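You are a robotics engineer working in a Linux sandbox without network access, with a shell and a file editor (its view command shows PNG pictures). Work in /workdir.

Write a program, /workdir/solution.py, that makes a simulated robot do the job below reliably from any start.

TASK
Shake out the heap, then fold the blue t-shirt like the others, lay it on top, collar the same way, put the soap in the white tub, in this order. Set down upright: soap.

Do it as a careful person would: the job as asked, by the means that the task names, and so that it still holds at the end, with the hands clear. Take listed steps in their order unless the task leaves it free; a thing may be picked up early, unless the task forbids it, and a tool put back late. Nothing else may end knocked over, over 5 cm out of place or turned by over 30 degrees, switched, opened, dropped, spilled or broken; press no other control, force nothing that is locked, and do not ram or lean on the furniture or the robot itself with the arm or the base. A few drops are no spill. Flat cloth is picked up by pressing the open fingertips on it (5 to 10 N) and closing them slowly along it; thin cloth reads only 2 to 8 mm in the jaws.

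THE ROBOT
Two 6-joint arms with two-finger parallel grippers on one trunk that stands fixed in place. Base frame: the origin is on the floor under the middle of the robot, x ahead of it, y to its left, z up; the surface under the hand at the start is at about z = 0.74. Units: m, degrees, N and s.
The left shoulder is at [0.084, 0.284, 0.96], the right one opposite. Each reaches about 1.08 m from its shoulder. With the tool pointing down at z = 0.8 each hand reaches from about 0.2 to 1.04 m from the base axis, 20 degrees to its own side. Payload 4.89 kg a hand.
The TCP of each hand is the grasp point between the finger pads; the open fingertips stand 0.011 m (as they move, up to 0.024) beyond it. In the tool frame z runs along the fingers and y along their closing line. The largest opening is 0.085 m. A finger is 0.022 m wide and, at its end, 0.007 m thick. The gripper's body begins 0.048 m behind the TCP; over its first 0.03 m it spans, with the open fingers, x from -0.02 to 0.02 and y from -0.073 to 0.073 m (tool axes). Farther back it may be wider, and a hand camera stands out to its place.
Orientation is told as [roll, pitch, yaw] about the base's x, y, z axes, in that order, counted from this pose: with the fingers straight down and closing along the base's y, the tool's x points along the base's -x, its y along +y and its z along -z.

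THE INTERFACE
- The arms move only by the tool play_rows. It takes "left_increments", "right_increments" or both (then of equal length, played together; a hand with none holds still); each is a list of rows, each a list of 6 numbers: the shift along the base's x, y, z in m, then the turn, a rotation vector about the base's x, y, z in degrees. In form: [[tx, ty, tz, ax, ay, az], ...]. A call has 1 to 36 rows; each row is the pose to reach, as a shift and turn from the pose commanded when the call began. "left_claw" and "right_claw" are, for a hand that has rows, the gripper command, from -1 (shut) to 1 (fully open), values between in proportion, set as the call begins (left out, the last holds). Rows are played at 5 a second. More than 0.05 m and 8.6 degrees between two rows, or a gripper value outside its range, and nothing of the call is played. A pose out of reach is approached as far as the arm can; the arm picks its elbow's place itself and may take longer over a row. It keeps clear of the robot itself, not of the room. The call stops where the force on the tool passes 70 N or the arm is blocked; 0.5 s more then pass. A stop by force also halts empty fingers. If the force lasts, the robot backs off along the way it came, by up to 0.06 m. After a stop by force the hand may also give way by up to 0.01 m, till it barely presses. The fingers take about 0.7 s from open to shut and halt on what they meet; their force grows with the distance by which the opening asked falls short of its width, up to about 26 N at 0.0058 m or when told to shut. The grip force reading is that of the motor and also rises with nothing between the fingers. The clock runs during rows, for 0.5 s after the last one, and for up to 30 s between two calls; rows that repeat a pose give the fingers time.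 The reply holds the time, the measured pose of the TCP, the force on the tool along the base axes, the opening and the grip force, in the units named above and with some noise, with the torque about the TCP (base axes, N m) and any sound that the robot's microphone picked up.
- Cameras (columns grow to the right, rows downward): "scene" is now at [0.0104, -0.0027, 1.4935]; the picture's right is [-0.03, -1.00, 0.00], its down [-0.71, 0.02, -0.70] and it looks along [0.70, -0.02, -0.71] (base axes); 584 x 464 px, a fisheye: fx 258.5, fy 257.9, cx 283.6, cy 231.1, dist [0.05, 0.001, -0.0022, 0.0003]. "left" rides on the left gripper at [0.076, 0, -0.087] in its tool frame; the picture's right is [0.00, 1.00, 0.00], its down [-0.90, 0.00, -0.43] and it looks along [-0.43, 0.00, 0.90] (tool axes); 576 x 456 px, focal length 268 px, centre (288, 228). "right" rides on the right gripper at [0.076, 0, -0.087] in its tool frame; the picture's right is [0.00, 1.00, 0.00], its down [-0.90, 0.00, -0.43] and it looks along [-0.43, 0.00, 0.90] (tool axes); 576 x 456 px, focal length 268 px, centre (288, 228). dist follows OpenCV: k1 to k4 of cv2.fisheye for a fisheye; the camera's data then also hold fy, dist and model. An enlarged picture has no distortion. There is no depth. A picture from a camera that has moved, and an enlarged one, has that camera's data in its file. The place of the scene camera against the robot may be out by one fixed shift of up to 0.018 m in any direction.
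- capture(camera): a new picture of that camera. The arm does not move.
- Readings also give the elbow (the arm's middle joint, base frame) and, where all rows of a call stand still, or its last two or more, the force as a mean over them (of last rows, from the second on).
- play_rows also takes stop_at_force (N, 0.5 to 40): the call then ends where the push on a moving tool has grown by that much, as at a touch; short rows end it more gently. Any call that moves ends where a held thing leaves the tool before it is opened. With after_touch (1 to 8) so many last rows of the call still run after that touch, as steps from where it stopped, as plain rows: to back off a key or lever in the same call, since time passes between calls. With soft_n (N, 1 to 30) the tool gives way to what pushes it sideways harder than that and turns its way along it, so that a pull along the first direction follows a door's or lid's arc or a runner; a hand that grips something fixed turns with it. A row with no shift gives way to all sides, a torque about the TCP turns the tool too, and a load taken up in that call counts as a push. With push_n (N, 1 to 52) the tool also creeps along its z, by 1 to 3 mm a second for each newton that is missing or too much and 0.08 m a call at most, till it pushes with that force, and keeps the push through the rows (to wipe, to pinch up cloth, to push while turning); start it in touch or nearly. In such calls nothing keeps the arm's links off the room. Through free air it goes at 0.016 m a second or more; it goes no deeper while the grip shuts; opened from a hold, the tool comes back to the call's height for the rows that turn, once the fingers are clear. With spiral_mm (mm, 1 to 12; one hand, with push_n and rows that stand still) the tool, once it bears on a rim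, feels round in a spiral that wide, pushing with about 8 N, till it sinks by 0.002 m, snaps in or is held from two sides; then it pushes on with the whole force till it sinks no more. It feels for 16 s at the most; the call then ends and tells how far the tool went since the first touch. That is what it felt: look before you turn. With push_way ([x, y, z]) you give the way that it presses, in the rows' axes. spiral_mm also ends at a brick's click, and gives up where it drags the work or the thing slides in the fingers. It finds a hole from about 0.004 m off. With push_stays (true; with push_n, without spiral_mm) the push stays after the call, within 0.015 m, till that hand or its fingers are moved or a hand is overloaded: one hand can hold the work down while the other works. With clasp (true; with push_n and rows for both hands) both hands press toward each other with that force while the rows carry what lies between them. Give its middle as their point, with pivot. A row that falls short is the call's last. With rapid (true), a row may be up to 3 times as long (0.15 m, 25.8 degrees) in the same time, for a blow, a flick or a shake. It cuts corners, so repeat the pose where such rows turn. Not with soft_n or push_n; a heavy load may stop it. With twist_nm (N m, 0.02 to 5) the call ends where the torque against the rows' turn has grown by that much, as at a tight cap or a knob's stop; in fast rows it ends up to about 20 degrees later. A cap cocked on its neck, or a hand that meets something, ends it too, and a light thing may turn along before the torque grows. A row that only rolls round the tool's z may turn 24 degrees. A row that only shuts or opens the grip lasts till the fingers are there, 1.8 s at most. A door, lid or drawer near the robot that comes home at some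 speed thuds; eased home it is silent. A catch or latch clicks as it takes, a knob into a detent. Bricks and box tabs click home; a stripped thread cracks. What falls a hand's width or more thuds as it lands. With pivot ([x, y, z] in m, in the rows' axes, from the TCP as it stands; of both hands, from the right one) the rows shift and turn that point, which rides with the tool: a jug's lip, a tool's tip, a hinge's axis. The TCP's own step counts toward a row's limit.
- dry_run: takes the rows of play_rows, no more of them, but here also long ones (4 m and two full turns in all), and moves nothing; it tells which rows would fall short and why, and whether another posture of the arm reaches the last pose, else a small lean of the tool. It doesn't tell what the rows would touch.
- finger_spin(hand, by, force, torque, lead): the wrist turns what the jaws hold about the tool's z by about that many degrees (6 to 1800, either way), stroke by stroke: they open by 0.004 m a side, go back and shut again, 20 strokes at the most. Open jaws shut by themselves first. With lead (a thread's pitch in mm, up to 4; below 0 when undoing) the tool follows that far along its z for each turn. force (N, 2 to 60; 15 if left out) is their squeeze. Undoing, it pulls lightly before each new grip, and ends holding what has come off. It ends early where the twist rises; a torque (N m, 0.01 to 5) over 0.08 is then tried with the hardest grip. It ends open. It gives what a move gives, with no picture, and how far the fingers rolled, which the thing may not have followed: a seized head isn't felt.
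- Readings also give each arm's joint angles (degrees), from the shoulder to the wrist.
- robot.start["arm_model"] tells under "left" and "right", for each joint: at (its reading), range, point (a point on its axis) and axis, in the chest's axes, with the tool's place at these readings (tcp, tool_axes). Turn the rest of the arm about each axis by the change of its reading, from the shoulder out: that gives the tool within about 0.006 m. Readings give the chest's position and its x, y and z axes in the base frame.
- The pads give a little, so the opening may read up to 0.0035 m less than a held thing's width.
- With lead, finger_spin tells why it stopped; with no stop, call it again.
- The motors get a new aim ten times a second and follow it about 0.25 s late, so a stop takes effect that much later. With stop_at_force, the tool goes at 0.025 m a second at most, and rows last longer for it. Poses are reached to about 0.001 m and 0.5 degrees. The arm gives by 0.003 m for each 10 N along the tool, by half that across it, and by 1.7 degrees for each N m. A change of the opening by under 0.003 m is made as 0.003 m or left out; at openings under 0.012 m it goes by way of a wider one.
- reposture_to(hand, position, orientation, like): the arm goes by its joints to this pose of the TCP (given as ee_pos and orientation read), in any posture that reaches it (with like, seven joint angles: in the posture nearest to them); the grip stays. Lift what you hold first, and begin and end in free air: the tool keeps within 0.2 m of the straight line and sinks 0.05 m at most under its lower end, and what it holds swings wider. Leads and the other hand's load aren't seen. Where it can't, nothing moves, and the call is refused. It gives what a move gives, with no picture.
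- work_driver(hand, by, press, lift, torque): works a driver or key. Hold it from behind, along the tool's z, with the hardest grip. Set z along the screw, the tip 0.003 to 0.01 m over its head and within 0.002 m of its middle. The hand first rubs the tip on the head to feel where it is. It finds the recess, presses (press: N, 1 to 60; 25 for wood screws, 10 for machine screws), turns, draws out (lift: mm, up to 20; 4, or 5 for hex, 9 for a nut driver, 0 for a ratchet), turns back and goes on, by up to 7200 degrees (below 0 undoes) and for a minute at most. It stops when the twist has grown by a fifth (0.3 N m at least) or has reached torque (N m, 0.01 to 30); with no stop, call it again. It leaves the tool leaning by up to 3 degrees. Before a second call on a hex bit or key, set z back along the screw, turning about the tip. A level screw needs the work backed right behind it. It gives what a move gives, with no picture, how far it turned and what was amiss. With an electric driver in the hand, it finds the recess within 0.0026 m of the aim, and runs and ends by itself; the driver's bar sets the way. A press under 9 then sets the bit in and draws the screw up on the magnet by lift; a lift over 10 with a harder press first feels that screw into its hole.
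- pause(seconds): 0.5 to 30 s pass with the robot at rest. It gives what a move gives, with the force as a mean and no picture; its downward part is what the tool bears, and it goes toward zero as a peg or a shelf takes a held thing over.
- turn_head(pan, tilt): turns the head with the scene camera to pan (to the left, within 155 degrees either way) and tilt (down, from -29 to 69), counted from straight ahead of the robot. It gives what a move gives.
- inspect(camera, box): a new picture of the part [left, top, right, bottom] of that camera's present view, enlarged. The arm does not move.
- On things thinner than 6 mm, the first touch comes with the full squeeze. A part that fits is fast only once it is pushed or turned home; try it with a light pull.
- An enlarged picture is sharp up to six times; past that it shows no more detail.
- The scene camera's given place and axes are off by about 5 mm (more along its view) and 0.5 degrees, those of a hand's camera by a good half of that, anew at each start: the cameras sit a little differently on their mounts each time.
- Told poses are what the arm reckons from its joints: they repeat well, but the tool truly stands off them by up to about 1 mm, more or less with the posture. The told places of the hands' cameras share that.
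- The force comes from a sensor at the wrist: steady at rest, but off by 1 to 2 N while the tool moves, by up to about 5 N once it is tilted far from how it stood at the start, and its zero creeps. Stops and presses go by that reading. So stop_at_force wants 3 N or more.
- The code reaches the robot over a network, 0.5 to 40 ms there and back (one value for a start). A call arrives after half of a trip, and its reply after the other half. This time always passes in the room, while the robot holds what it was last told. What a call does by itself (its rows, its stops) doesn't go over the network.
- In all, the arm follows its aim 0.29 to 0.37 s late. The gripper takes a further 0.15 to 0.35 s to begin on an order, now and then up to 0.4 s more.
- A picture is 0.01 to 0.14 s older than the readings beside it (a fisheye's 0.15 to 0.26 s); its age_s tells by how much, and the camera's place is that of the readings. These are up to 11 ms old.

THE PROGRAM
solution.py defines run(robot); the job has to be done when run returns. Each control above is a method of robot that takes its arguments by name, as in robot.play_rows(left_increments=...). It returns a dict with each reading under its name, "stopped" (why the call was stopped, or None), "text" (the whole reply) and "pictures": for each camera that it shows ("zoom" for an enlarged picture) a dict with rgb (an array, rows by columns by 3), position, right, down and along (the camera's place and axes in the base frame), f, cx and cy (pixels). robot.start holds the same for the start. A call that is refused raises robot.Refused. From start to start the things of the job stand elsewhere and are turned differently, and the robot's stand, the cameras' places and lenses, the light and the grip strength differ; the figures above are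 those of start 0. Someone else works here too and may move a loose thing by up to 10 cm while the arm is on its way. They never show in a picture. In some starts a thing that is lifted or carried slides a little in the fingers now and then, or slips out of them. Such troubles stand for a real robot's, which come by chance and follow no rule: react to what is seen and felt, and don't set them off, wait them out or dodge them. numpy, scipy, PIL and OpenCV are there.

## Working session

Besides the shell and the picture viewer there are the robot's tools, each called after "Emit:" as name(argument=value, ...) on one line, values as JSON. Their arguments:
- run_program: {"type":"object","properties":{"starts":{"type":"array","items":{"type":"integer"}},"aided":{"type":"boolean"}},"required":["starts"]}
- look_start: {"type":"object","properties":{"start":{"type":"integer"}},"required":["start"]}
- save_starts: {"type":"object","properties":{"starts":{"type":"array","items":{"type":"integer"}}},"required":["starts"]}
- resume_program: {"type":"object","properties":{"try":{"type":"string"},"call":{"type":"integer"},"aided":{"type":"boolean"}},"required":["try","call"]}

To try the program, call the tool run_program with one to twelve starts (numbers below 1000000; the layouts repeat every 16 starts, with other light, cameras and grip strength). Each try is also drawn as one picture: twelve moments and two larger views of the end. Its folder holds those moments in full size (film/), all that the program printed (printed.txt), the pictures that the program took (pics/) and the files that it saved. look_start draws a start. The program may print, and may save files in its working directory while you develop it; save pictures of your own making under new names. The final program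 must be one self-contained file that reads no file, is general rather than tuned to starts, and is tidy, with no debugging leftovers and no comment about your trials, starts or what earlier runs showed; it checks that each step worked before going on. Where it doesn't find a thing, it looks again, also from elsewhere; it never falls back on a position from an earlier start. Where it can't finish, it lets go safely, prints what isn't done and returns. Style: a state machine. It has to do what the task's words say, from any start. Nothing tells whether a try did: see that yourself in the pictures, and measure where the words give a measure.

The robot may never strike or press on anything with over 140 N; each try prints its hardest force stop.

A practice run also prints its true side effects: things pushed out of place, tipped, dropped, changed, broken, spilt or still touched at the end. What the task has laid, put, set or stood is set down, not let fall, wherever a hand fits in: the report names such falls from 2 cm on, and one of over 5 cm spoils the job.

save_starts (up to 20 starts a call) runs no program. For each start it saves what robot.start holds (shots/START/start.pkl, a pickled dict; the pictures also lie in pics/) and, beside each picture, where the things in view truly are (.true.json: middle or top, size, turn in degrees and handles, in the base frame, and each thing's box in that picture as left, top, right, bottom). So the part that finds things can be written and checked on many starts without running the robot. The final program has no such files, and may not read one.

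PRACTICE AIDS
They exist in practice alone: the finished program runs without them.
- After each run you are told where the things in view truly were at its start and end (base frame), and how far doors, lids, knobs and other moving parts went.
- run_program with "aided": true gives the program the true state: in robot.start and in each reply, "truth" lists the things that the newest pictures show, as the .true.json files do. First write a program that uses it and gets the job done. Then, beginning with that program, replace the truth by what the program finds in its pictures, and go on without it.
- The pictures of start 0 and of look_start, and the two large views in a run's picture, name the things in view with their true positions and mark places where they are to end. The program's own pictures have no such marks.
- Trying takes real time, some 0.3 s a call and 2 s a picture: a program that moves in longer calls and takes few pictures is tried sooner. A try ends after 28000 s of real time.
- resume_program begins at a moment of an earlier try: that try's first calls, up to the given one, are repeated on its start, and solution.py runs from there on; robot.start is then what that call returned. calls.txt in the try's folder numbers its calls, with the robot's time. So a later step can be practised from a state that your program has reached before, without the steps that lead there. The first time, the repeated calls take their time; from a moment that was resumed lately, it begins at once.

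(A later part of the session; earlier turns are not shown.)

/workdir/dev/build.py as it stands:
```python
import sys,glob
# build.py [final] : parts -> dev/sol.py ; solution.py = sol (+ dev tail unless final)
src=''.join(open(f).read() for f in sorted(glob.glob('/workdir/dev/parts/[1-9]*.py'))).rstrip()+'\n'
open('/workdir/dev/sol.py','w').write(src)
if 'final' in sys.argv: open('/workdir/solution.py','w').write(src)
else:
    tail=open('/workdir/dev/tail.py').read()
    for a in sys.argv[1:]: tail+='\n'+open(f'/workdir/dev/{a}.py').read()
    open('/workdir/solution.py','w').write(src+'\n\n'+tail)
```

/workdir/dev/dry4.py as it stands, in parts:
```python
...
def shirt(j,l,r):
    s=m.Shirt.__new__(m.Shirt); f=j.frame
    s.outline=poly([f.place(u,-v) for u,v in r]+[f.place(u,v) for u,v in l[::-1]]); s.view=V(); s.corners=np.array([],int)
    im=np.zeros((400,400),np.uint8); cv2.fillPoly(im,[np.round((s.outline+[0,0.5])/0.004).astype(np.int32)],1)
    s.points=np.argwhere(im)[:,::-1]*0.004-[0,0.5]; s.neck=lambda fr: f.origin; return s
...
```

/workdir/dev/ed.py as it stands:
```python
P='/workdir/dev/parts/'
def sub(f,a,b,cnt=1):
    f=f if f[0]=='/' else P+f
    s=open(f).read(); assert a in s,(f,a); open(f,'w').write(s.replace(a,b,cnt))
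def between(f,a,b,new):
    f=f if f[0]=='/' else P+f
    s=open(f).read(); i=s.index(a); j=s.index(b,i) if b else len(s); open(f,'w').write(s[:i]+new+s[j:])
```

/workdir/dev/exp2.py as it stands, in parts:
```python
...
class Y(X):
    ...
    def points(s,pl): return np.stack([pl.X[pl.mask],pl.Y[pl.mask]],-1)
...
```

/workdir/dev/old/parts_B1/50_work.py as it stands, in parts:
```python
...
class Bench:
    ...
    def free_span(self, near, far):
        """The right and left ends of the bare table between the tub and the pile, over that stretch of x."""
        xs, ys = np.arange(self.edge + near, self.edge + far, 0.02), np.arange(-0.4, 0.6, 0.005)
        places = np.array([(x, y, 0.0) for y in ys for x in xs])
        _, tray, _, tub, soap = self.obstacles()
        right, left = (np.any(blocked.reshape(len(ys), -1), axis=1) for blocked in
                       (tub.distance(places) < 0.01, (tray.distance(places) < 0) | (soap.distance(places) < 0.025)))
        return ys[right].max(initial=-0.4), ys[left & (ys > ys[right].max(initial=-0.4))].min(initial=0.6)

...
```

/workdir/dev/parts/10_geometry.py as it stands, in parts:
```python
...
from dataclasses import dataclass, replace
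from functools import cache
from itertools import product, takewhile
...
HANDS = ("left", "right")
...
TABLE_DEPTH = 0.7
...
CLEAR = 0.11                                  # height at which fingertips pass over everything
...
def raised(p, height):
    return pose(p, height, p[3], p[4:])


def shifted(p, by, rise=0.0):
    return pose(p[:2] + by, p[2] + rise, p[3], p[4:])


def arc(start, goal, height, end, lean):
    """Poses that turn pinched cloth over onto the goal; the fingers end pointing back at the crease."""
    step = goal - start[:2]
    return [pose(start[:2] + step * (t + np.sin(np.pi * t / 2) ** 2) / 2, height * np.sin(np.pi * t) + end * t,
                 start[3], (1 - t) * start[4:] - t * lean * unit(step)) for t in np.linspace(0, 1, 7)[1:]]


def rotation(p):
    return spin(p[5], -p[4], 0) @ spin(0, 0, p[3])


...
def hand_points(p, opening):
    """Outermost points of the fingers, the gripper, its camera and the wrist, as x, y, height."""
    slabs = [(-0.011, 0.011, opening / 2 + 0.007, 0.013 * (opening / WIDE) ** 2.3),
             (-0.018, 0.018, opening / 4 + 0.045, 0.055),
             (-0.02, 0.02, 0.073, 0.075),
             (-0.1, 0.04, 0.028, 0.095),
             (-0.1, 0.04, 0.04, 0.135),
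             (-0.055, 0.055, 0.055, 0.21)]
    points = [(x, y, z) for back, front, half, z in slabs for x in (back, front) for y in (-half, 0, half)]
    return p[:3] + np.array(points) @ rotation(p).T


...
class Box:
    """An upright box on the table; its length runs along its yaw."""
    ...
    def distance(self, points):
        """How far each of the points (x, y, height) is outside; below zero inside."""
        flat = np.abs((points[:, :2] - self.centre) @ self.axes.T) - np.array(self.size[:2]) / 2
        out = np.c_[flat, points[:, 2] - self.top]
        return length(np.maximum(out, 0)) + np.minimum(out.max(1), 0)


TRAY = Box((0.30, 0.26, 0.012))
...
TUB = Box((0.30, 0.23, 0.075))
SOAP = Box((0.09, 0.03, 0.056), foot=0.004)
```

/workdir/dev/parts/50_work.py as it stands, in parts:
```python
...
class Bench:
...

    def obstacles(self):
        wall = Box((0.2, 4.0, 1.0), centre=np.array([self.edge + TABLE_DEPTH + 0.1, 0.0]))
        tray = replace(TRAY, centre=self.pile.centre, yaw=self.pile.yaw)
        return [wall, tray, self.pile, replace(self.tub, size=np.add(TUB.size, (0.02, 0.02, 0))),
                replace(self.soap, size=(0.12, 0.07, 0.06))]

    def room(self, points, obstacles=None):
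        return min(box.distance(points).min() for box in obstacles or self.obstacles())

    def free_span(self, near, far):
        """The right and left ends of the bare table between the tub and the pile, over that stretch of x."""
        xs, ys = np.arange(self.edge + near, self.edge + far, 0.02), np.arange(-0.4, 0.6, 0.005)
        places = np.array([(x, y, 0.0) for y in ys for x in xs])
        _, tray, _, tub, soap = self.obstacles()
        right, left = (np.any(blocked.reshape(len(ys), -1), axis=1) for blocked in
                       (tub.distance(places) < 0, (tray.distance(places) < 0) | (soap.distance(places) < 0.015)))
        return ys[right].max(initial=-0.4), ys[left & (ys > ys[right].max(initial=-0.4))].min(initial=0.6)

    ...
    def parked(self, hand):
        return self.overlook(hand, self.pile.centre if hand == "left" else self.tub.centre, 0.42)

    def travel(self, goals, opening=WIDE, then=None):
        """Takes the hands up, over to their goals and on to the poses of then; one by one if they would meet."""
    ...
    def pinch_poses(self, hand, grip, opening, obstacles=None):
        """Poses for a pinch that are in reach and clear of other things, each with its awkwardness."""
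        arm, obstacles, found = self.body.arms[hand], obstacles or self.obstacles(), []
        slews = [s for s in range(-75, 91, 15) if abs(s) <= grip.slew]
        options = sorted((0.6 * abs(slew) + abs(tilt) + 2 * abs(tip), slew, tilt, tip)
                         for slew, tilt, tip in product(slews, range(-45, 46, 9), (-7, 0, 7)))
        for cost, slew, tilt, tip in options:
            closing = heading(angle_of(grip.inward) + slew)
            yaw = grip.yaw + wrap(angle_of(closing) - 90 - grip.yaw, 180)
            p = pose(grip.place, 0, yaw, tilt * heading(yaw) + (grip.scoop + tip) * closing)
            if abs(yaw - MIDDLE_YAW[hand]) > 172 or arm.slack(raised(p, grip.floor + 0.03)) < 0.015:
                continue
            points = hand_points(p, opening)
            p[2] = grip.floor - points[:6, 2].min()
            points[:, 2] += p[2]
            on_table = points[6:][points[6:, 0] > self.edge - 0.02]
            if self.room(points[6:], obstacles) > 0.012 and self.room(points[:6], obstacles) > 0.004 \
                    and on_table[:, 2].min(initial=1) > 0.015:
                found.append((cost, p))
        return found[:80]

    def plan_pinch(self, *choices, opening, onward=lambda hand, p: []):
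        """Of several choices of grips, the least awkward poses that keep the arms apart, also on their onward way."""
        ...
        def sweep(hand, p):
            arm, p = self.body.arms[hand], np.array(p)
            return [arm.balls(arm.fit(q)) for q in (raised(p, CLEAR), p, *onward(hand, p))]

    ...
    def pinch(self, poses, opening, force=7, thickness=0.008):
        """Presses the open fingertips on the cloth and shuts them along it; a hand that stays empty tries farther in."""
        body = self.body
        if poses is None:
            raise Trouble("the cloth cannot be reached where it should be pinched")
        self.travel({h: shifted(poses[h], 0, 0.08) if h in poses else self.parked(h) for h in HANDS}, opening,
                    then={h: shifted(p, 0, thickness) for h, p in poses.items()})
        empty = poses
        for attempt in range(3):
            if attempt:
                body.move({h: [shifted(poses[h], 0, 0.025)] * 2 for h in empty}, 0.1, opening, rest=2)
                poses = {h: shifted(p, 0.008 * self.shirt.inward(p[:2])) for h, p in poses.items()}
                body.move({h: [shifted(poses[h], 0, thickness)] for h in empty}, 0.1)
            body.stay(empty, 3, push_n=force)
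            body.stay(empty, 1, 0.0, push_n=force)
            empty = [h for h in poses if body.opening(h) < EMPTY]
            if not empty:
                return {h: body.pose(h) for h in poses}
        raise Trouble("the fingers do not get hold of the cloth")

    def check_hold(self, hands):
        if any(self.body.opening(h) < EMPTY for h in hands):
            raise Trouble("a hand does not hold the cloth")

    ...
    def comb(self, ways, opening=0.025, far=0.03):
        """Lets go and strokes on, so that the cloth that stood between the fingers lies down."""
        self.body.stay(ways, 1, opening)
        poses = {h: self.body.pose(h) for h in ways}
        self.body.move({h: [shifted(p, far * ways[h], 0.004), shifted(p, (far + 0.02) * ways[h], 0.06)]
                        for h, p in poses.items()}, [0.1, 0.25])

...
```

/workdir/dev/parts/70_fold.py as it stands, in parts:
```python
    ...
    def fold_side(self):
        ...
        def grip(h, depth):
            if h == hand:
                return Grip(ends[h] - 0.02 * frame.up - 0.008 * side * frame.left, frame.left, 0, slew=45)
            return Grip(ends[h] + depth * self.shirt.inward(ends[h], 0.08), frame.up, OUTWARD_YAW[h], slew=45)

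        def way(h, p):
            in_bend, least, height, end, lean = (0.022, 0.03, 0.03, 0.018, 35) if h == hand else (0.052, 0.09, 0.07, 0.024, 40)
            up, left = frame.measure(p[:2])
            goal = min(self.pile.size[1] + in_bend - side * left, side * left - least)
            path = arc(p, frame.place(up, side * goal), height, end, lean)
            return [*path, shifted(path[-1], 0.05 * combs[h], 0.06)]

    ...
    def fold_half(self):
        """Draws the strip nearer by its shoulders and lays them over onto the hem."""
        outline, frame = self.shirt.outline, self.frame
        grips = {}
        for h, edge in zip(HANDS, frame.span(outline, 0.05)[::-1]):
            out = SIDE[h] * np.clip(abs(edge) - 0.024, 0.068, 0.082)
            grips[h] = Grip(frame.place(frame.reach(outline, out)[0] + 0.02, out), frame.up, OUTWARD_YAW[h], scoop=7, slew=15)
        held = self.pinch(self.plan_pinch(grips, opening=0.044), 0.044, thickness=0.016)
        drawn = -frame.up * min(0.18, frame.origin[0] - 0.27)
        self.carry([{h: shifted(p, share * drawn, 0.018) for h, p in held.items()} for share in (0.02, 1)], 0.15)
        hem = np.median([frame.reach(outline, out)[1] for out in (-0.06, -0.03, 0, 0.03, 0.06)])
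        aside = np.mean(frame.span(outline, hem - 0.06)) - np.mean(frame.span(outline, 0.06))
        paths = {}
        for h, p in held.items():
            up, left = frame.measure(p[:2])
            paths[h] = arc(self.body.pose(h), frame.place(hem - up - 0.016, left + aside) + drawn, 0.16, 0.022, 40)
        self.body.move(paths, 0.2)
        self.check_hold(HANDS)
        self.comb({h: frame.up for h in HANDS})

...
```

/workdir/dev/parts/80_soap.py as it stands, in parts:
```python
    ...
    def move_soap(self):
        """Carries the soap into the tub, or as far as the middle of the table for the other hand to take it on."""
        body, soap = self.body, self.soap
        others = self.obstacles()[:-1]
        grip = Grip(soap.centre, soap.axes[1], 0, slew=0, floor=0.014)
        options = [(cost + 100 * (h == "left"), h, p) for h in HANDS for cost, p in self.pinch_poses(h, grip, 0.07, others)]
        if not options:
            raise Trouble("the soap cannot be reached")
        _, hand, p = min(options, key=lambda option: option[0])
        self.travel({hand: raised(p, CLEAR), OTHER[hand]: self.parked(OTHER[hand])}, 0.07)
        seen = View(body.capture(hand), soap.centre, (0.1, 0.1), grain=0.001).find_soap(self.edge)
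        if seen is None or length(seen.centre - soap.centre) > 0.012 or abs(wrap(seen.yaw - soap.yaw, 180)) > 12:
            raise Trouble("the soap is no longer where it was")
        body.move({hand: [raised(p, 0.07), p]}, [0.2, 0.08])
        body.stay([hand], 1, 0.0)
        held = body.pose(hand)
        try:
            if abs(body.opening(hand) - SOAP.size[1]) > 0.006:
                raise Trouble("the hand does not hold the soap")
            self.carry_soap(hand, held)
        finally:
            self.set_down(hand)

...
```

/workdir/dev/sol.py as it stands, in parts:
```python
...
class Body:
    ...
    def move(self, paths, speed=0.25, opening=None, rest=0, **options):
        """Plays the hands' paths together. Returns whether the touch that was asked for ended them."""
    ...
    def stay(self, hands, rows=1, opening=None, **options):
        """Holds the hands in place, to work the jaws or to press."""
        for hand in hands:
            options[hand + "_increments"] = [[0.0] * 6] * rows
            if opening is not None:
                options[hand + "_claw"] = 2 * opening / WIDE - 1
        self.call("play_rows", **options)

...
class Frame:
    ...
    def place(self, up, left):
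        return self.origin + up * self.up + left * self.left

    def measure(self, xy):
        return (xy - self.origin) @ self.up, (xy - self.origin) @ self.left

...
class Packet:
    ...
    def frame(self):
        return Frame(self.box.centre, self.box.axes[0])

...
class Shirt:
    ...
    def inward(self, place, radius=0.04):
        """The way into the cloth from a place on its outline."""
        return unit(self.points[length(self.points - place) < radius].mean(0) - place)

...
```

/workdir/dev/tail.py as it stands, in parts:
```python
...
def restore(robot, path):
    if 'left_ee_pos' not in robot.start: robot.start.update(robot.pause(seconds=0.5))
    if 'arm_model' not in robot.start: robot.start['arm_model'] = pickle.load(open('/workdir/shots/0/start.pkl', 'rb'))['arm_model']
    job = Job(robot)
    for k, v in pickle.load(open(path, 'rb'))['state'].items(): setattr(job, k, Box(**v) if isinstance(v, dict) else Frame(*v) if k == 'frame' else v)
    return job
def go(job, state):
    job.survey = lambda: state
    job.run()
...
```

View /workdir/dev/v/m.png

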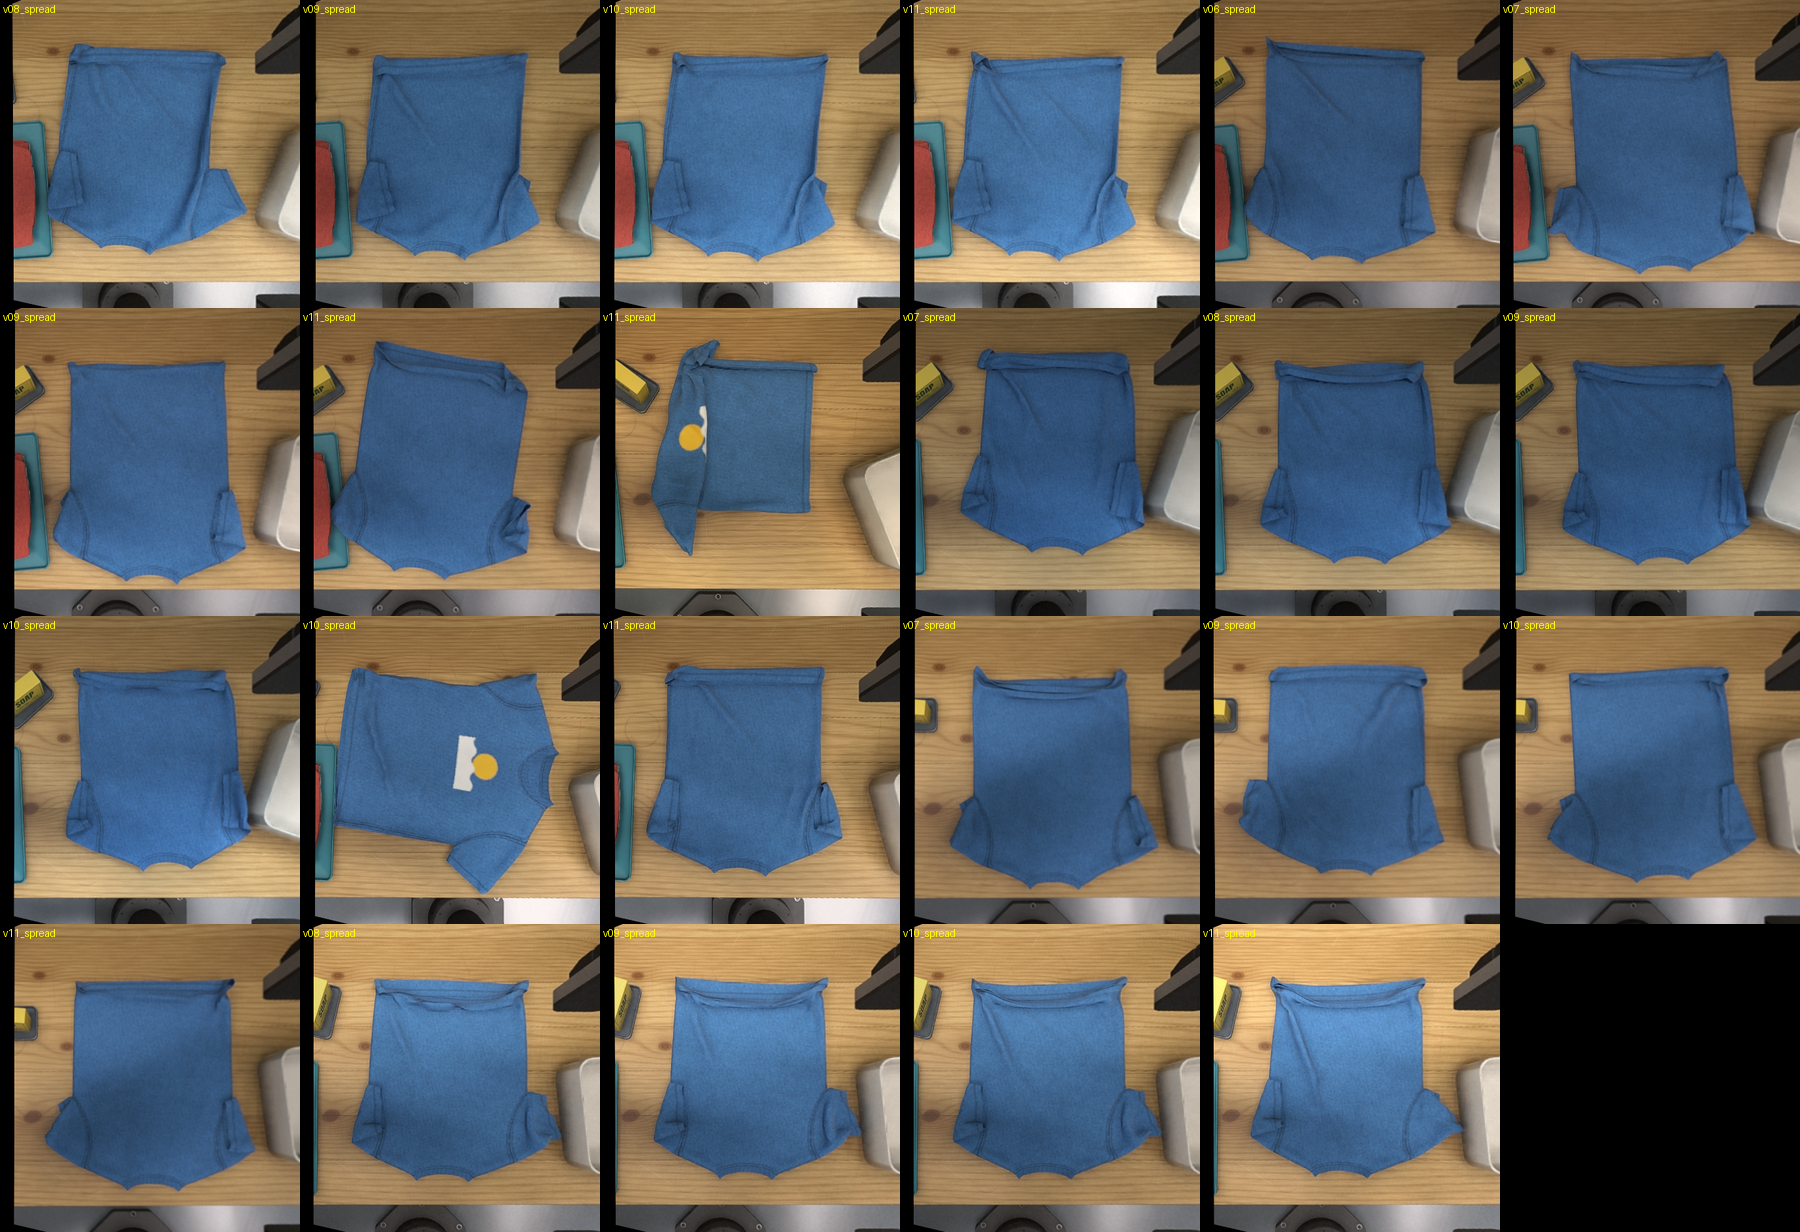

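```bash
cd /workdir/runs; sed -n '/STATE fold_half/,/STATE check_packet/p' 028_start7/log.txt | cut -c1-160; for r in 024 025 026; do echo $r; grep -n -A5 'STATE fold_half' ${r}_start7/log.txt | cut -c1-160 | head -14; done; grep -n -A14 'def fold_half' ../dev/old/parts_B1/*.py | cut -c1-200
```

```text
STATE fold_half  t263 real 296 call 64
  #65 t267 l(0.453 0.229 0.017|-91 7 -0) F-0,0,0 o43.7 r(0.439 0.081 0.017|88 7 0) F-0,-0,-0 o44.1
  #66 t268 l(0.454 0.229 0.011|-91 7 -0) F-0,0,0 o43.7 r(0.439 0.081 0.009|89 7 0) F0,-0,-0 o44.1
  #67 t271 l(0.455 0.229 0.003|-91 7 -0) F-2,-0,7 o0.0 r(0.440 0.081 0.003|88 7 0) F-1,-2,7 o1.5
  #68 t272 l(0.453 0.229 0.024|-91 7 -0) F0,-0,-0 o44.8
  #69 t273 l(0.458 0.221 0.016|-92 7 -0) F-0,1,0 o44.8
  #70 t274 l(0.459 0.221 0.011|-92 7 -0) F-0,0,0 o44.8
  #71 t276 l(0.459 0.221 0.009|-92 7 -0) F-0,0,0 o0.0
  #72 t278 l(0.459 0.223 0.026|-91 7 -0) F-0,0,-0 o43.7
  #73 t278 l(0.464 0.216 0.016|-92 7 -0) F0,0,0 o43.7
  #74 t280 l(0.464 0.216 0.010|-92 7 -0) F0,0,1 o43.7
  #75 t282 l(0.466 0.216 0.003|-92 7 -0) F-2,0,8 o0.0
fold_half: the fingers do not get hold of the cloth
  #76 t285 r(0.440 0.081 0.004|88 7 0) F0,0,1 o39.5
STATE check_packet  t285 real 376 call 76
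024
025
58:STATE fold_half t236 real 406 call 61
59-  #62 t239 l(0.418 0.346 0.014|-104 -0 0) F0,0,0 o44.1 r(0.468 0.172 0.013|76 -0 -0) F-0,-0,0 o44.5
60-  #63 t240 l(0.418 0.346 0.008|-104 -0 0) F-0,0,1 o44.5 r(0.468 0.172 0.005|76 0 -0) F-0,0,1 o44.5
61-  #64 t244 l(0.418 0.346 0.004|-104 0 0) F-1,0,7 o0.0 r(0.469 0.173 0.003|76 0 0) F0,-2,8 o3.4
62-Traceback (most recent call last):
63-  File "solution.py", line 1118, in run
026
27:STATE fold_half t210 real 245 call 28
28-  #29 t213 l(0.457 0.230 0.014|-92 0 0) F0,0,1 o44.1 r(0.444 0.075 0.013|88 -0 0) F-0,0,0 o44.5
29-  #30 t215 l(0.457 0.230 0.007|-92 0 0) F0,-0,0 o44.1 r(0.444 0.075 0.005|88 0 0) F0,0,0 o44.5
30-  #31 t217 l(0.458 0.230 0.006|-92 0 0) F0,0,7 o1.9 r(0.445 0.075 0.004|88 0 0) F2,1,7 o2.3
31-  #32 t219 l(0.310 0.236 0.025|-92 0 0) F0,-0,0 o1.9 r(0.297 0.080 0.021|88 -0 0) F-1,-0,-0 o2.3
32-  #33 t223 l(0.731 0.221 0.022|-92 -40 1) F0,-2,0 o1.9 r(0.713 0.065 0.022|88 -29 10) F-2,2,-0 o2.3
../dev/old/parts_B1/70_fold.py:44:    def fold_half(self):
../dev/old/parts_B1/70_fold.py-45-        """Draws the strip nearer by its shoulders and lays them over onto the hem."""
../dev/old/parts_B1/70_fold.py-46-        shirt, frame = self.shirt, self.frame
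../dev/old/parts_B1/70_fold.py-47-        ends = {h: frame.reach(shirt.outline, SIDE[h] * 0.078) for h in HANDS}
../dev/old/parts_B1/70_fold.py-48-        places = {h: frame.place(ends[h][0] + 0.02, SIDE[h] * 0.078) for h in HANDS}
../dev/old/parts_B1/70_fold.py-49-        held = self.pinch(self.plan_pinch({h: Grip(places[h], frame.up, OUTWARD_YAW[h], slew=15) for h in HANDS}, opening=0.044),
../dev/old/parts_B1/70_fold.py-50-                          0.044, thickness=0.016)
../dev/old/parts_B1/70_fold.py-51-        drawn = -frame.up * min(0.18, frame.origin[0] - 0.27)
../dev/old/parts_B1/70_fold.py-52-        self.carry([{h: shifted(p, 0.02 * drawn, 0.015) for h, p in held.items()},
../dev/old/parts_B1/70_fold.py-53-                    {h: shifted(p, drawn, 0.02) for h, p in held.items()}], 0.15)
../dev/old/parts_B1/70_fold.py-54-        goals = {h: frame.place(ends[h][1] - ends[h][0] - 0.026, SIDE[h] * 0.078) + drawn for h in HANDS}
../dev/old/parts_B1/70_fold.py-55-        self.body.move({h: arc(self.body.pose(h), goals[h], 0.16, 0.022, 40) for h in HANDS}, 0.2)
../dev/old/parts_B1/70_fold.py-56-        self.check_hold(HANDS)
../dev/old/parts_B1/70_fold.py-57-        self.comb({h: frame.up for h in HANDS})
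../dev/old/parts_B1/70_fold.py-58-        return self.check_packet
```

```bash
cd /workdir/runs; grep -h -A3 'STATE fold_side' 027_start7/log.txt 028_start7/log.txt | cut -c1-140 | head -24; grep -h -A3 -E 'STATE (spread|draw)' 020_start12/log.txt | cut -c1-140 | head -24; sed -n 120,135p 028_start7/calls.txt | cut -c1-200; sed -n 156,170p 028_start7/calls.txt
```

```text
STATE fold_side  t177 real 3 call 4
  #5 t181 l(0.896 0.284 0.009|-2 9 -0) F-0,1,0 o31.5 r(0.525 0.344 0.009|88 -0 9) F-0,1,-1 o31.9
  #6 t182 l(0.898 0.284 0.003|-2 9 -0) F-2,0,7 o31.9 r(0.526 0.346 0.003|88 0 9) F-0,-0,8 o32.3
  #7 t186 l(0.898 0.284 0.004|-2 9 -0) F-0,-1,7 o3.0 r(0.525 0.346 0.005|88 0 9) F-0,-0,8 o4.6
--
STATE fold_side  t194 real 70 call 14
  #15 t198 l(0.512 -0.019 0.009|-92 -0 -9) F-0,-0,-0 o31.5 r(0.855 -0.021 0.006|-2 -0 0) F1,0,0 o32.3
  #16 t200 l(0.512 -0.020 0.004|-92 -0 -9) F-1,0,7 o31.9 r(0.855 -0.021 0.001|-2 -0 0) F-1,-0,6 o32.3
  #17 t202 l(0.512 -0.021 0.004|-92 -0 -9) F1,1,8 o4.6 r(0.856 -0.020 0.002|-2 0 0) F-1,1,7 o3.0
--
STATE fold_side  t210 real 165 call 24
  #25 t214 l(0.508 0.011 0.007|-92 -0 0) F-0,-0,1 o31.5 r(0.572 -0.216 0.420|90 -0 -0) F-1,0,-0 o31.9
  #26 t215 l(0.508 0.011 0.001|-92 -0 -0) F-1,-1,5 o31.5
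  #27 t221 l(0.509 0.011 0.002|-92 0 0) F1,0,7 o5.3
--
STATE fold_side  t177 real 3 call 4
  #5 t181 l(0.521 0.528 0.420|-90 0 -0) F0,0,-0 o31.5 r(0.525 0.344 0.007|88 0 0) F0,1,0 o31.9
  #6 t182 r(0.526 0.344 0.002|88 1 0) F-0,-1,7 o32.3
  #7 t184 r(0.526 0.345 0.003|88 1 0) F1,1,9 o4.6
--
STATE fold_side  t192 real 52 call 14
  #15 t196 l(0.876 0.298 0.007|-2 -0 0) F-0,-0,1 o31.5 r(0.572 -0.217 0.420|90 -0 0) F1,-0,0 o31.9
  #16 t197 l(0.876 0.298 0.002|-2 0 -0) F-1,0,7 o31.9
  #17 t199 l(0.876 0.297 0.004|-2 0 -0) F-0,-2,7 o1.9
STATE draw t8 real 10 call 10
  #11 t12 l(0.676 0.191 0.011|-33 0 0) F-1,0,0 o45.2 r(0.731 -0.286 0.420|90 -0 -0) F-1,-0,-1 o45.2
  #12 t13 l(0.675 0.191 0.004|-33 0 0) F-0,0,2 o45.2
  #13 t15 l(0.676 0.192 0.005|-33 1 0) F1,0,6 o6.1
--
STATE spread t30 real 209 call 21
  #22 t34 l(1.067 0.161 0.017|-24 30 -21) F-1,-0,-0 o40.1 r(0.770 0.224 0.015|70 13 34) F1,-1,-1 o40.5
  #23 t35 l(1.071 0.158 0.011|-24 30 -21) F-1,-0,1 o40.1 r(0.772 0.229 0.009|70 13 34) F0,-2,1 o40.5
  #24 t37 l(1.072 0.157 0.012|-24 30 -21) F-4,-0,6 o6.5 r(0.774 0.231 0.009|70 13 34) F1,-3,7 o3.7
--
STATE spread t56 real 469 call 33
  #34 t60 l(0.701 0.269 0.009|-59 -0 -0) F-1,0,-1 o40.1 r(0.596 0.077 0.008|27 -0 0) F0,-0,-0 o40.5
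  #35 t61 l(0.701 0.269 0.001|-59 0 -0) F-0,0,1 o40.1 r(0.597 0.077 0.001|27 -0 -0) F-0,-1,5 o40.8
  #36 t67 l(0.700 0.268 0.002|-59 0 -1) F-2,-2,8 o4.1 r(0.598 0.077 0.002|27 0 0) F1,0,7 o4.1
--
STATE spread t83 real 673 call 45
  #46 t86 l(0.577 0.274 0.009|-26 -0 0) F-1,-0,-0 o40.1 r(0.656 -0.012 0.009|59 -0 0) F-0,0,-0 o40.5
  #47 t88 l(0.577 0.274 0.001|-26 -0 0) F-0,0,2 o40.1 r(0.656 -0.011 0.001|59 -0 0) F-0,-0,3 o40.5
  #48 t93 l(0.577 0.273 0.002|-26 -0 -0) F-2,0,7 o4.1 r(0.656 -0.011 0.002|59 0 0) F-1,1,7 o3.1
--
STATE spread t110 real 853 call 57
  #58 t114 l(0.989 0.252 0.011|41 14 12) F-1,0,-0 o39.4 r(0.981 -0.055 0.014|-17 26 -8) F-2,0,-2 o40.1
  #59 t115 l(0.991 0.253 0.004|41 14 12) F-2,-0,3 o40.1 r(0.985 -0.056 0.007|-17 26 -7) F-2,0,2 o40.1
  #60 t117 l(0.992 0.252 0.005|41 14 11) F-1,-3,7 o4.4 r(0.986 -0.054 0.008|-17 26 -7) F-2,3,6 o4.4
120 214.7 s play_rows
121 216.2 s play_rows
122 217.7 s play_rows
123 220.1 s play_rows
124 220.1 s capture
125 220.1 s capture
126 220.1 s inspect
127 223.7 s play_rows
128 225.0 s play_rows
129 226.3 s play_rows
130 228.8 s play_rows
131 230.1 s play_rows
132 231.3 s play_rows
133 233.7 s play_rows
134 233.7 s capture
135 233.8 s capture
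156 263.4 s inspect
157 266.6 s play_rows
158 267.9 s play_rows
159 270.6 s play_rows
160 272.2 s play_rows
161 273.1 s play_rows
162 274.4 s play_rows
163 276.1 s play_rows
164 277.6 s play_rows
165 278.5 s play_rows
166 279.7 s play_rows
167 282.0 s play_rows
168 284.6 s play_rows
169 286.9 s play_rows
170 286.9 s capture
```

```bash
cd /workdir/dev; cat > /tmp/e1.py <<'EOF'
import sys; sys.path.insert(0,'/workdir/dev')
from ed import *
sub('10_geometry.py','''def arc(start''','''def backed(p, by):
    """The pose drawn back along the fingers."""
    back = by * rotation(p)[:, 2]
    return shifted(p, back[:2], back[2])


def arc(start''')
sub('50_work.py','''        return [wall, tray, self.pile, replace(self.tub, size=np.add(TUB.size, (0.02, 0.02, 0))),
                replace(self.soap, size=(0.12, 0.07, 0.06))]''','''        return [wall, tray, self.pile, self.tub, replace(self.soap, size=(0.12, 0.07, 0.06))]''')
sub('50_work.py',"(tub.distance(places) < 0, (tray","(tub.distance(places) < 0.01, (tray")
sub('50_work.py',"self.room(points[6:], obstacles) > 0.012 and self.room(points[:6], obstacles) > 0.004","self.room(points[6:], obstacles) > 0.02 and self.room(points[:6], obstacles) > 0.002")
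between('50_work.py','        self.travel({h: shifted(poses[h], 0, 0.08)','            body.stay(empty, 1','''        self.travel({h: backed(poses[h], 0.08) if h in poses else self.parked(h) for h in HANDS}, opening,
                    then={h: backed(p, thickness) for h, p in poses.items()})
        empty = poses
        for attempt in range(3):
            if attempt:
                body.move({h: [backed(poses[h], 0.025)] for h in empty}, 0.1, opening, rest=3)
                poses = {h: shifted(p, 0.008 * self.shirt.inward(p[:2])) for h, p in poses.items()}
                body.move({h: [backed(poses[h], thickness)] for h in empty}, 0.1)
            body.stay(empty, 3 + round(thickness / 0.003), push_n=force)
''')
between('70_fold.py','        def way(h, p):','    def fold_half','''        def way(h, p, hem_lean):
            in_bend, least, height, end, lean = (0.022, 0.03, 0.03, 0.018, hem_lean) if h == hand else (0.052, 0.07, 0.07, 0.024, 40)
            up, left = frame.measure(p[:2])
            goal = min(self.pile.size[1] + in_bend - side * left, side * left - least)
            path = arc(p, frame.place(up, side * goal), height, end, lean)
            return [*path, shifted(path[-1], 0.05 * combs[h], 0.06)]

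        for depth, hem_lean in product((0.016, 0.028, 0.045, 0.065), (35, 15)):
            plan = self.plan_pinch({h: grip(h, depth) for h in ends}, opening=0.032, onward=partial(way, hem_lean=hem_lean))
            if plan:
                break
        held = self.pinch(plan, 0.032)
        self.body.move({h: way(h, p, hem_lean)[:-1] for h, p in held.items()}, 0.15)
        self.check_hold(held)
        self.comb({h: combs[h] for h in held})

''')
sub('10_geometry.py','from functools import cache','from functools import cache, partial')
sub('70_fold.py',"scoop=7, slew=15)","scoop=4, slew=15)")
sub('70_fold.py',"0.044, thickness=0.016)","0.044, thickness=0.012)")
EOF
python3 /tmp/e1.py; python3 build.py; sed -i 's/FULL=\[.*\]; STRIP/FULL=[(0,0.058),(0.047,0.142),(0.09,0.215),(0.2,0.18),(0.21,0.157),(0.488,0.157)]; STRIP/' dry4.py; python3 dry4.py | grep -v '^$' | grep -v 'STATE smooth|check_strip|fold_side|check_strip|fold_side|check_strip|fold_half|stack|align|align|align|align';  for n in 0 1 2 3 4 5 6 7 8 9 10 11 12 13 14 15; do echo "== $n"; python3 dry4.py $n -v | grep -E '^  #(7|8|14|15) ' | cut -c1-120 | sed 's/F0,0,0 o3.0//g' | paste - -; done
```

```text
== 0 E0.35 lane 0.17 pile [0.52 0.52] cpu 1.2
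== 1 E0.35 lane 0.09 pile [0.55 0.45] cpu 1.3
== 2 E0.45 lane 0.03 pile [0.64 0.38] cpu 1.7
== 3 E0.50 lane 0.14 pile [0.68 0.56] cpu 3.9
STATE smooth|check_strip|fold_side|check_strip|fold_side
  gap 0.025|check_strip|fold_half|stack|align|align|align|align
== 4 E0.50 lane 0.04 pile [0.67 0.43] cpu 1.3
STATE smooth|check_strip|fold_side
TROUBLE the cloth cannot be reached where it should be pinched
== 5 E0.45 lane -0.00 pile [0.63 0.4 ] cpu 1.4
== 6 E0.40 lane 0.14 pile [0.59 0.52] cpu 1.8
== 7 E0.35 lane 0.19 pile [0.54 0.57] cpu 1.9
== 8 E0.35 lane 0.05 pile [0.54 0.43] cpu 1.6
== 9 E0.45 lane 0.08 pile [0.62 0.42] cpu 1.2
== 10 E0.40 lane 0.12 pile [0.57 0.54] cpu 1.4
== 11 E0.35 lane 0.22 pile [0.55 0.6 ] cpu 1.5
== 12 E0.50 lane 0.12 pile [0.7  0.58] cpu 2.5
== 13 E0.45 lane 0.08 pile [0.62 0.47] cpu 2.2
== 14 E0.50 lane 0.09 pile [0.66 0.47] cpu 3.7
STATE smooth|check_strip|fold_side|check_strip|fold_side
  gap 0.026|check_strip|fold_half|stack|align|align|align|align
== 15 E0.50 lane 0.02 pile [0.67 0.44] cpu 2.4
STATE smooth|check_strip|fold_side
TROUBLE the cloth cannot be reached where it should be pinched
== 0
  #7 t14 l(0.848 0.314 0.007|0 -0 -0)  r(0.476 0.363 0.010|90 0 18)  	  #8 t16 l(0.848 0.254 0.018|0 -0 35)  r(0.476 0.235 0.024|90 0 40)  
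  #14 t25 l(0.476 -0.034 0.008|-90 0 -9)  r(0.848 0.016 0.007|0 -0 -0)  	  #15 t28 l(0.476 0.096 0.024|-90 0 -40)  r(0.848 0.076 0.018|0 22 -21)  
== 1
  #7 t14 l(0.848 0.239 0.007|0 -0 -0)  r(0.476 0.288 0.010|90 0 18)  	  #8 t17 l(0.848 0.171 0.018|0 -0 35)  r(0.476 0.153 0.024|90 0 40)  
  #14 t25 l(0.476 -0.109 0.008|-90 0 -9)  r(0.848 -0.059 0.007|0 -0 -0)  	  #15 t28 l(0.476 0.029 0.024|-90 0 -40)  r(0.848 0.009 0.018|0 14 -27)  
== 2
  #7 t14 l(0.947 0.174 0.008|15 9 2)  r(0.576 0.223 0.010|90 0 18)  	  #8 t17 l(0.947 0.104 0.018|15 21 28)  r(0.576 0.085 0.024|90 0 40)  
  #14 t26 l(0.576 -0.173 0.010|-90 0 -18)  r(0.947 -0.124 0.008|0 9 -0)  	  #15 t29 l(0.576 -0.035 0.024|-90 0 -40)  r(0.947 -0.054 0.018|0 26 -24)  
== 3
  #7 t14 l(0.997 0.284 0.008|0 9 -0)  r(0.626 0.331 0.011|90 0 27)  	  #8 t16 l(0.997 0.221 0.018|0 22 30)  r(0.626 0.204 0.024|90 0 40)  
  #14 t25 l(0.626 -0.065 0.007|-75 -0 -0)  r(0.994 -0.015 0.013|0 27 7)  	  #15 t28 l(0.626 0.070 0.024|-75 -0 -40)  r(0.994 0.050 0.018|0 38 4)  
== 4
== 5
  #7 t14 l(0.947 0.144 0.008|0 9 -0)  r(0.576 0.193 0.010|90 0 18)  	  #8 t17 l(0.947 0.072 0.018|0 22 26)  r(0.576 0.054 0.024|90 0 40)  
  #14 t25 l(0.576 -0.203 0.010|-90 0 -18)  r(0.947 -0.154 0.008|0 9 -0)  	  #15 t28 l(0.576 -0.064 0.024|-90 0 -40)  r(0.947 -0.082 0.018|-0 22 -26)  
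== 6
  #7 t14 l(0.898 0.289 0.007|-15 -0 -0)  r(0.526 0.336 0.011|90 0 27)  	  #8 t16 l(0.898 0.227 0.018|-15 0 35)  r(0.526 0.210 0.024|90 0 40)  
  #14 t25 l(0.526 -0.058 0.010|-90 0 -18)  r(0.897 -0.009 0.008|0 9 -0)  	  #15 t28 l(0.526 0.071 0.024|-90 0 -40)  r(0.897 0.053 0.018|-0 28 -19)  
== 7
  #7 t14 l(0.849 0.333 0.008|-45 -6 6)  r(0.477 0.383 0.012|90 -7 18)  	  #8 t16 l(0.849 0.276 0.018|-45 -0 35)  r(0.477 0.257 0.024|90 -0 40)  
  #14 t25 l(0.476 -0.014 0.008|-90 0 -9)  r(0.847 0.036 0.008|0 9 -0)  	  #15 t28 l(0.476 0.115 0.024|-90 0 -40)  r(0.847 0.095 0.018|0 23 -20)  
== 8
  #7 t14 l(0.847 0.199 0.008|0 9 -0)  r(0.476 0.250 0.007|90 -0 -0)  	  #8 t17 l(0.847 0.137 0.018|0 -0 35)  r(0.476 0.116 0.024|90 0 40)  
  #14 t25 l(0.476 -0.150 0.007|-90 -0 -0)  r(0.847 -0.099 0.008|0 9 -0)  	  #15 t28 l(0.476 -0.016 0.024|-90 0 -40)  r(0.847 -0.037 0.018|0 9 -31)  
== 9
  #7 t14 l(0.947 0.224 0.008|0 9 -0)  r(0.576 0.273 0.010|90 0 18)  	  #8 t16 l(0.947 0.159 0.018|-0 15 30)  r(0.576 0.140 0.024|90 0 40)  
  #14 t25 l(0.575 -0.123 0.010|-75 5 -17)  r(0.946 -0.074 0.010|0 18 -0)  	  #15 t28 l(0.575 0.010 0.024|-75 -0 -40)  r(0.946 -0.009 0.018|-0 31 -21)  
== 10
  #7 t14 l(0.898 0.264 0.007|-30 -0 -0)  r(0.526 0.311 0.011|90 0 27)  	  #8 t16 l(0.898 0.202 0.018|-30 2 35)  r(0.526 0.185 0.024|90 0 40)  
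  #14 t25 l(0.526 -0.084 0.008|-90 0 -9)  r(0.897 -0.034 0.008|0 9 -0)  	  #15 t28 l(0.526 0.048 0.024|-90 0 -40)  r(0.897 0.028 0.018|0 25 -22)  
== 11
  #7 t14 l(0.848 0.369 0.007|0 -0 -0)  r(0.476 0.418 0.010|90 0 18)  	  #8 t16 l(0.848 0.308 0.018|0 -0 35)  r(0.476 0.290 0.024|90 0 40)  
  #14 t25 l(0.476 0.020 0.007|-90 -0 -0)  r(0.847 0.071 0.008|0 9 -0)  	  #15 t28 l(0.476 0.153 0.024|-90 0 -40)  r(0.847 0.132 0.018|-0 28 -15)  
== 12
  #7 t13 l(0.997 0.269 0.008|-15 9 -2)  r(0.626 0.316 0.011|90 0 27)  	  #8 t16 l(0.997 0.202 0.018|-15 21 30)  r(0.626 0.185 0.024|90 0 40)  
  #14 t25 l(0.626 -0.079 0.008|-90 0 -9)  r(0.995 -0.030 0.011|15 26 7)  	  #15 t28 l(0.626 0.057 0.024|-90 0 -40)  r(0.995 0.039 0.018|15 36 3)  
== 13
  #7 t14 l(0.946 0.227 0.012|15 16 11)  r(0.576 0.278 0.010|90 0 18)  	  #8 t17 l(0.946 0.161 0.018|15 13 31)  r(0.576 0.141 0.024|90 0 40)  
  #14 t26 l(0.575 -0.119 0.008|-75 2 -9)  r(0.946 -0.069 0.010|0 18 -0)  	  #15 t28 l(0.575 0.020 0.024|-75 -0 -40)  r(0.945 0.000 0.018|-0 31 -20)  
== 14
  #7 t14 l(0.996 0.238 0.010|30 16 9)  r(0.626 0.286 0.011|90 0 27)  	  #8 t17 l(0.996 0.171 0.018|30 25 28)  r(0.626 0.152 0.024|90 0 40)  
  #14 t26 l(0.626 -0.110 0.007|-90 -0 -0)  r(0.995 -0.060 0.011|15 26 7)  	  #15 t29 l(0.626 0.032 0.024|-90 0 -40)  r(0.995 0.012 0.018|15 33 0)  
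== 15
```

```bash
cd /workdir/dev; cat > /tmp/e1.py <<'EOF'
import sys; sys.path.insert(0,'/workdir/dev')
from ed import *
between('50_work.py','    def obstacles','    def room','''    def obstacles(self):
        wall = Box((0.2, 4.0, 1.0), centre=np.array([self.edge + TABLE_DEPTH + 0.1, 0.0]))
        tray = replace(TRAY, centre=self.pile.centre, yaw=self.pile.yaw)
        dish = replace(DISH, centre=self.soap.centre, yaw=self.soap.yaw)
        return [wall, tray, self.pile, self.tub, dish, self.soap]

''')
sub('50_work.py','''        _, tray, _, tub, soap = self.obstacles()''','''        _, tray, _, tub, dish, _ = self.obstacles()''')
sub('50_work.py','(soap.distance(places) < 0.015)','(dish.distance(places) < 0.015)')
sub('50_work.py',"self.room(points[6:], obstacles) > 0.02 and self.room(points[:6], obstacles) > 0.002","self.room(body, obstacles) > 0.018 and self.room(tips, obstacles) > 0.002")
sub('50_work.py','''            p[2] = grip.floor - points[:6, 2].min()
            points[:, 2] += p[2]
            on_table = points[6:][points[6:, 0] > self.edge - 0.02]
''','''            tips, body = points[:10], points[10:]
            p[2] = grip.floor - tips[:, 2].min()
            points[:, 2] += p[2]
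            on_table = body[body[:, 0] > self.edge - 0.02]
''')
sub('10_geometry.py',"for x in (back, front) for y in (-half, 0, half)]","for x in (back, front) for y in np.linspace(-half, half, 5)]")
sub('10_geometry.py',"SOAP = Box(","DISH = Box((0.12, 0.07, 0.004))\nSOAP = Box(")
sub('50_work.py',"(raised(p, CLEAR), p, *onward","(raised(backed(p, 0.08), CLEAR), p, *onward")
sub('80_soap.py',"self.obstacles()[:-1]","self.obstacles()[:-2]")
EOF
python3 /tmp/e1.py; python3 build.py; python3 dry4.py | grep -v '^$' | grep -v 'STATE smooth|check_strip|fold_side|check_strip|fold_side|check_strip|fold_half|stack|align|align|align|align'; cat > x5.py <<'EOF'
def main(robot):
    job = restore(robot, '/workdir/runs/020_start7/v06_spread.pkl'); job.history = ['hem', 'smooth']; job.MOST_ACTIONS = 9
    go(job, job.examine)
EOF
python3 build.py x5
```

```text
== 0 E0.35 lane 0.17 pile [0.52 0.52] cpu 1.7
== 1 E0.35 lane 0.09 pile [0.55 0.45] cpu 1.5
== 2 E0.45 lane 0.03 pile [0.64 0.38] cpu 1.5
== 3 E0.50 lane 0.14 pile [0.68 0.56] cpu 2.8
== 4 E0.50 lane 0.04 pile [0.67 0.43] cpu 4.9
== 5 E0.45 lane -0.00 pile [0.63 0.4 ] cpu 1.6
== 6 E0.40 lane 0.14 pile [0.59 0.52] cpu 1.5
== 7 E0.35 lane 0.19 pile [0.54 0.57] cpu 2.1
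== 8 E0.35 lane 0.05 pile [0.54 0.43] cpu 1.9
== 9 E0.45 lane 0.08 pile [0.62 0.42] cpu 1.5
== 10 E0.40 lane 0.12 pile [0.57 0.54] cpu 2.1
== 11 E0.35 lane 0.22 pile [0.55 0.6 ] cpu 1.6
== 12 E0.50 lane 0.12 pile [0.7  0.58] cpu 2.8
== 13 E0.45 lane 0.08 pile [0.62 0.47] cpu 1.5
== 14 E0.50 lane 0.09 pile [0.66 0.47] cpu 3.4
== 15 E0.50 lane 0.02 pile [0.67 0.44] cpu 3.9
```

Emit:
resume_program(try="024_start7", call=92, aided=true)

```text
start 7: the program ran to its end; ended at 300 s after 76 calls; force stops 0; side effects: none; picture: runs/029_start7/film.png
truly, at the start (base frame, m): blue t-shirt middle [0.615, 0.18, 0.775], its own corners (two of the hem, then the upper outer ends) [[0.534, 0.185, 0.742], [0.61, 0.203, 0.741], [0.632, 0.082, 0.741], [0.554, 0.253, 0.743]], the middle of its top edge [0.706, 0.127, 0.741], 17% lying open; soap middle [0.783, 0.413, 0.772], turned 127.0 degrees; wash tub top [0.576, -0.235, 0.744], turned -109.0 degrees; white tub middle [0.576, -0.235, 0.777], turned -109.0 degrees; folded red t-shirt middle [0.523, 0.544, 0.775], turned -87.0 degrees; folded white t-shirt middle [0.532, 0.549, 0.754], turned -88.0 degrees; t-shirt tray middle [0.527, 0.545, 0.746], turned -88.0 degrees; green shorts middle [0.527, 1.017, 0.777], its own corners (two of the hem, then the upper outer ends) [[0.475, 1.026, 0.745], [0.48, 0.909, 0.745], [0.588, 0.894, 0.747], [0.615, 1.044, 0.747]], the middle of its top edge [0.543, 0.939, 0.745], 18% lying open; red tub middle [0.526, 1.008, 0.777], turned -90.0 degrees
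truly, at the end (base frame, m): blue t-shirt middle [0.515, 0.539, 0.799], its own corners (two of the hem, then the upper outer ends) [[0.636, 0.619, 0.801], [0.629, 0.496, 0.792], [0.538, 0.488, 0.797], [0.504, 0.613, 0.795]], the middle of its top edge [0.624, 0.529, 0.795], 28% lying open; soap middle [0.575, -0.243, 0.772], turned 129.0 degrees; wash tub top [0.577, -0.238, 0.744], turned -109.0 degrees; folded red t-shirt middle [0.523, 0.544, 0.775], turned -87.0 degrees; folded white t-shirt middle [0.532, 0.549, 0.754], turned -88.0 degrees; t-shirt tray middle [0.527, 0.545, 0.746], turned -88.0 degrees
```

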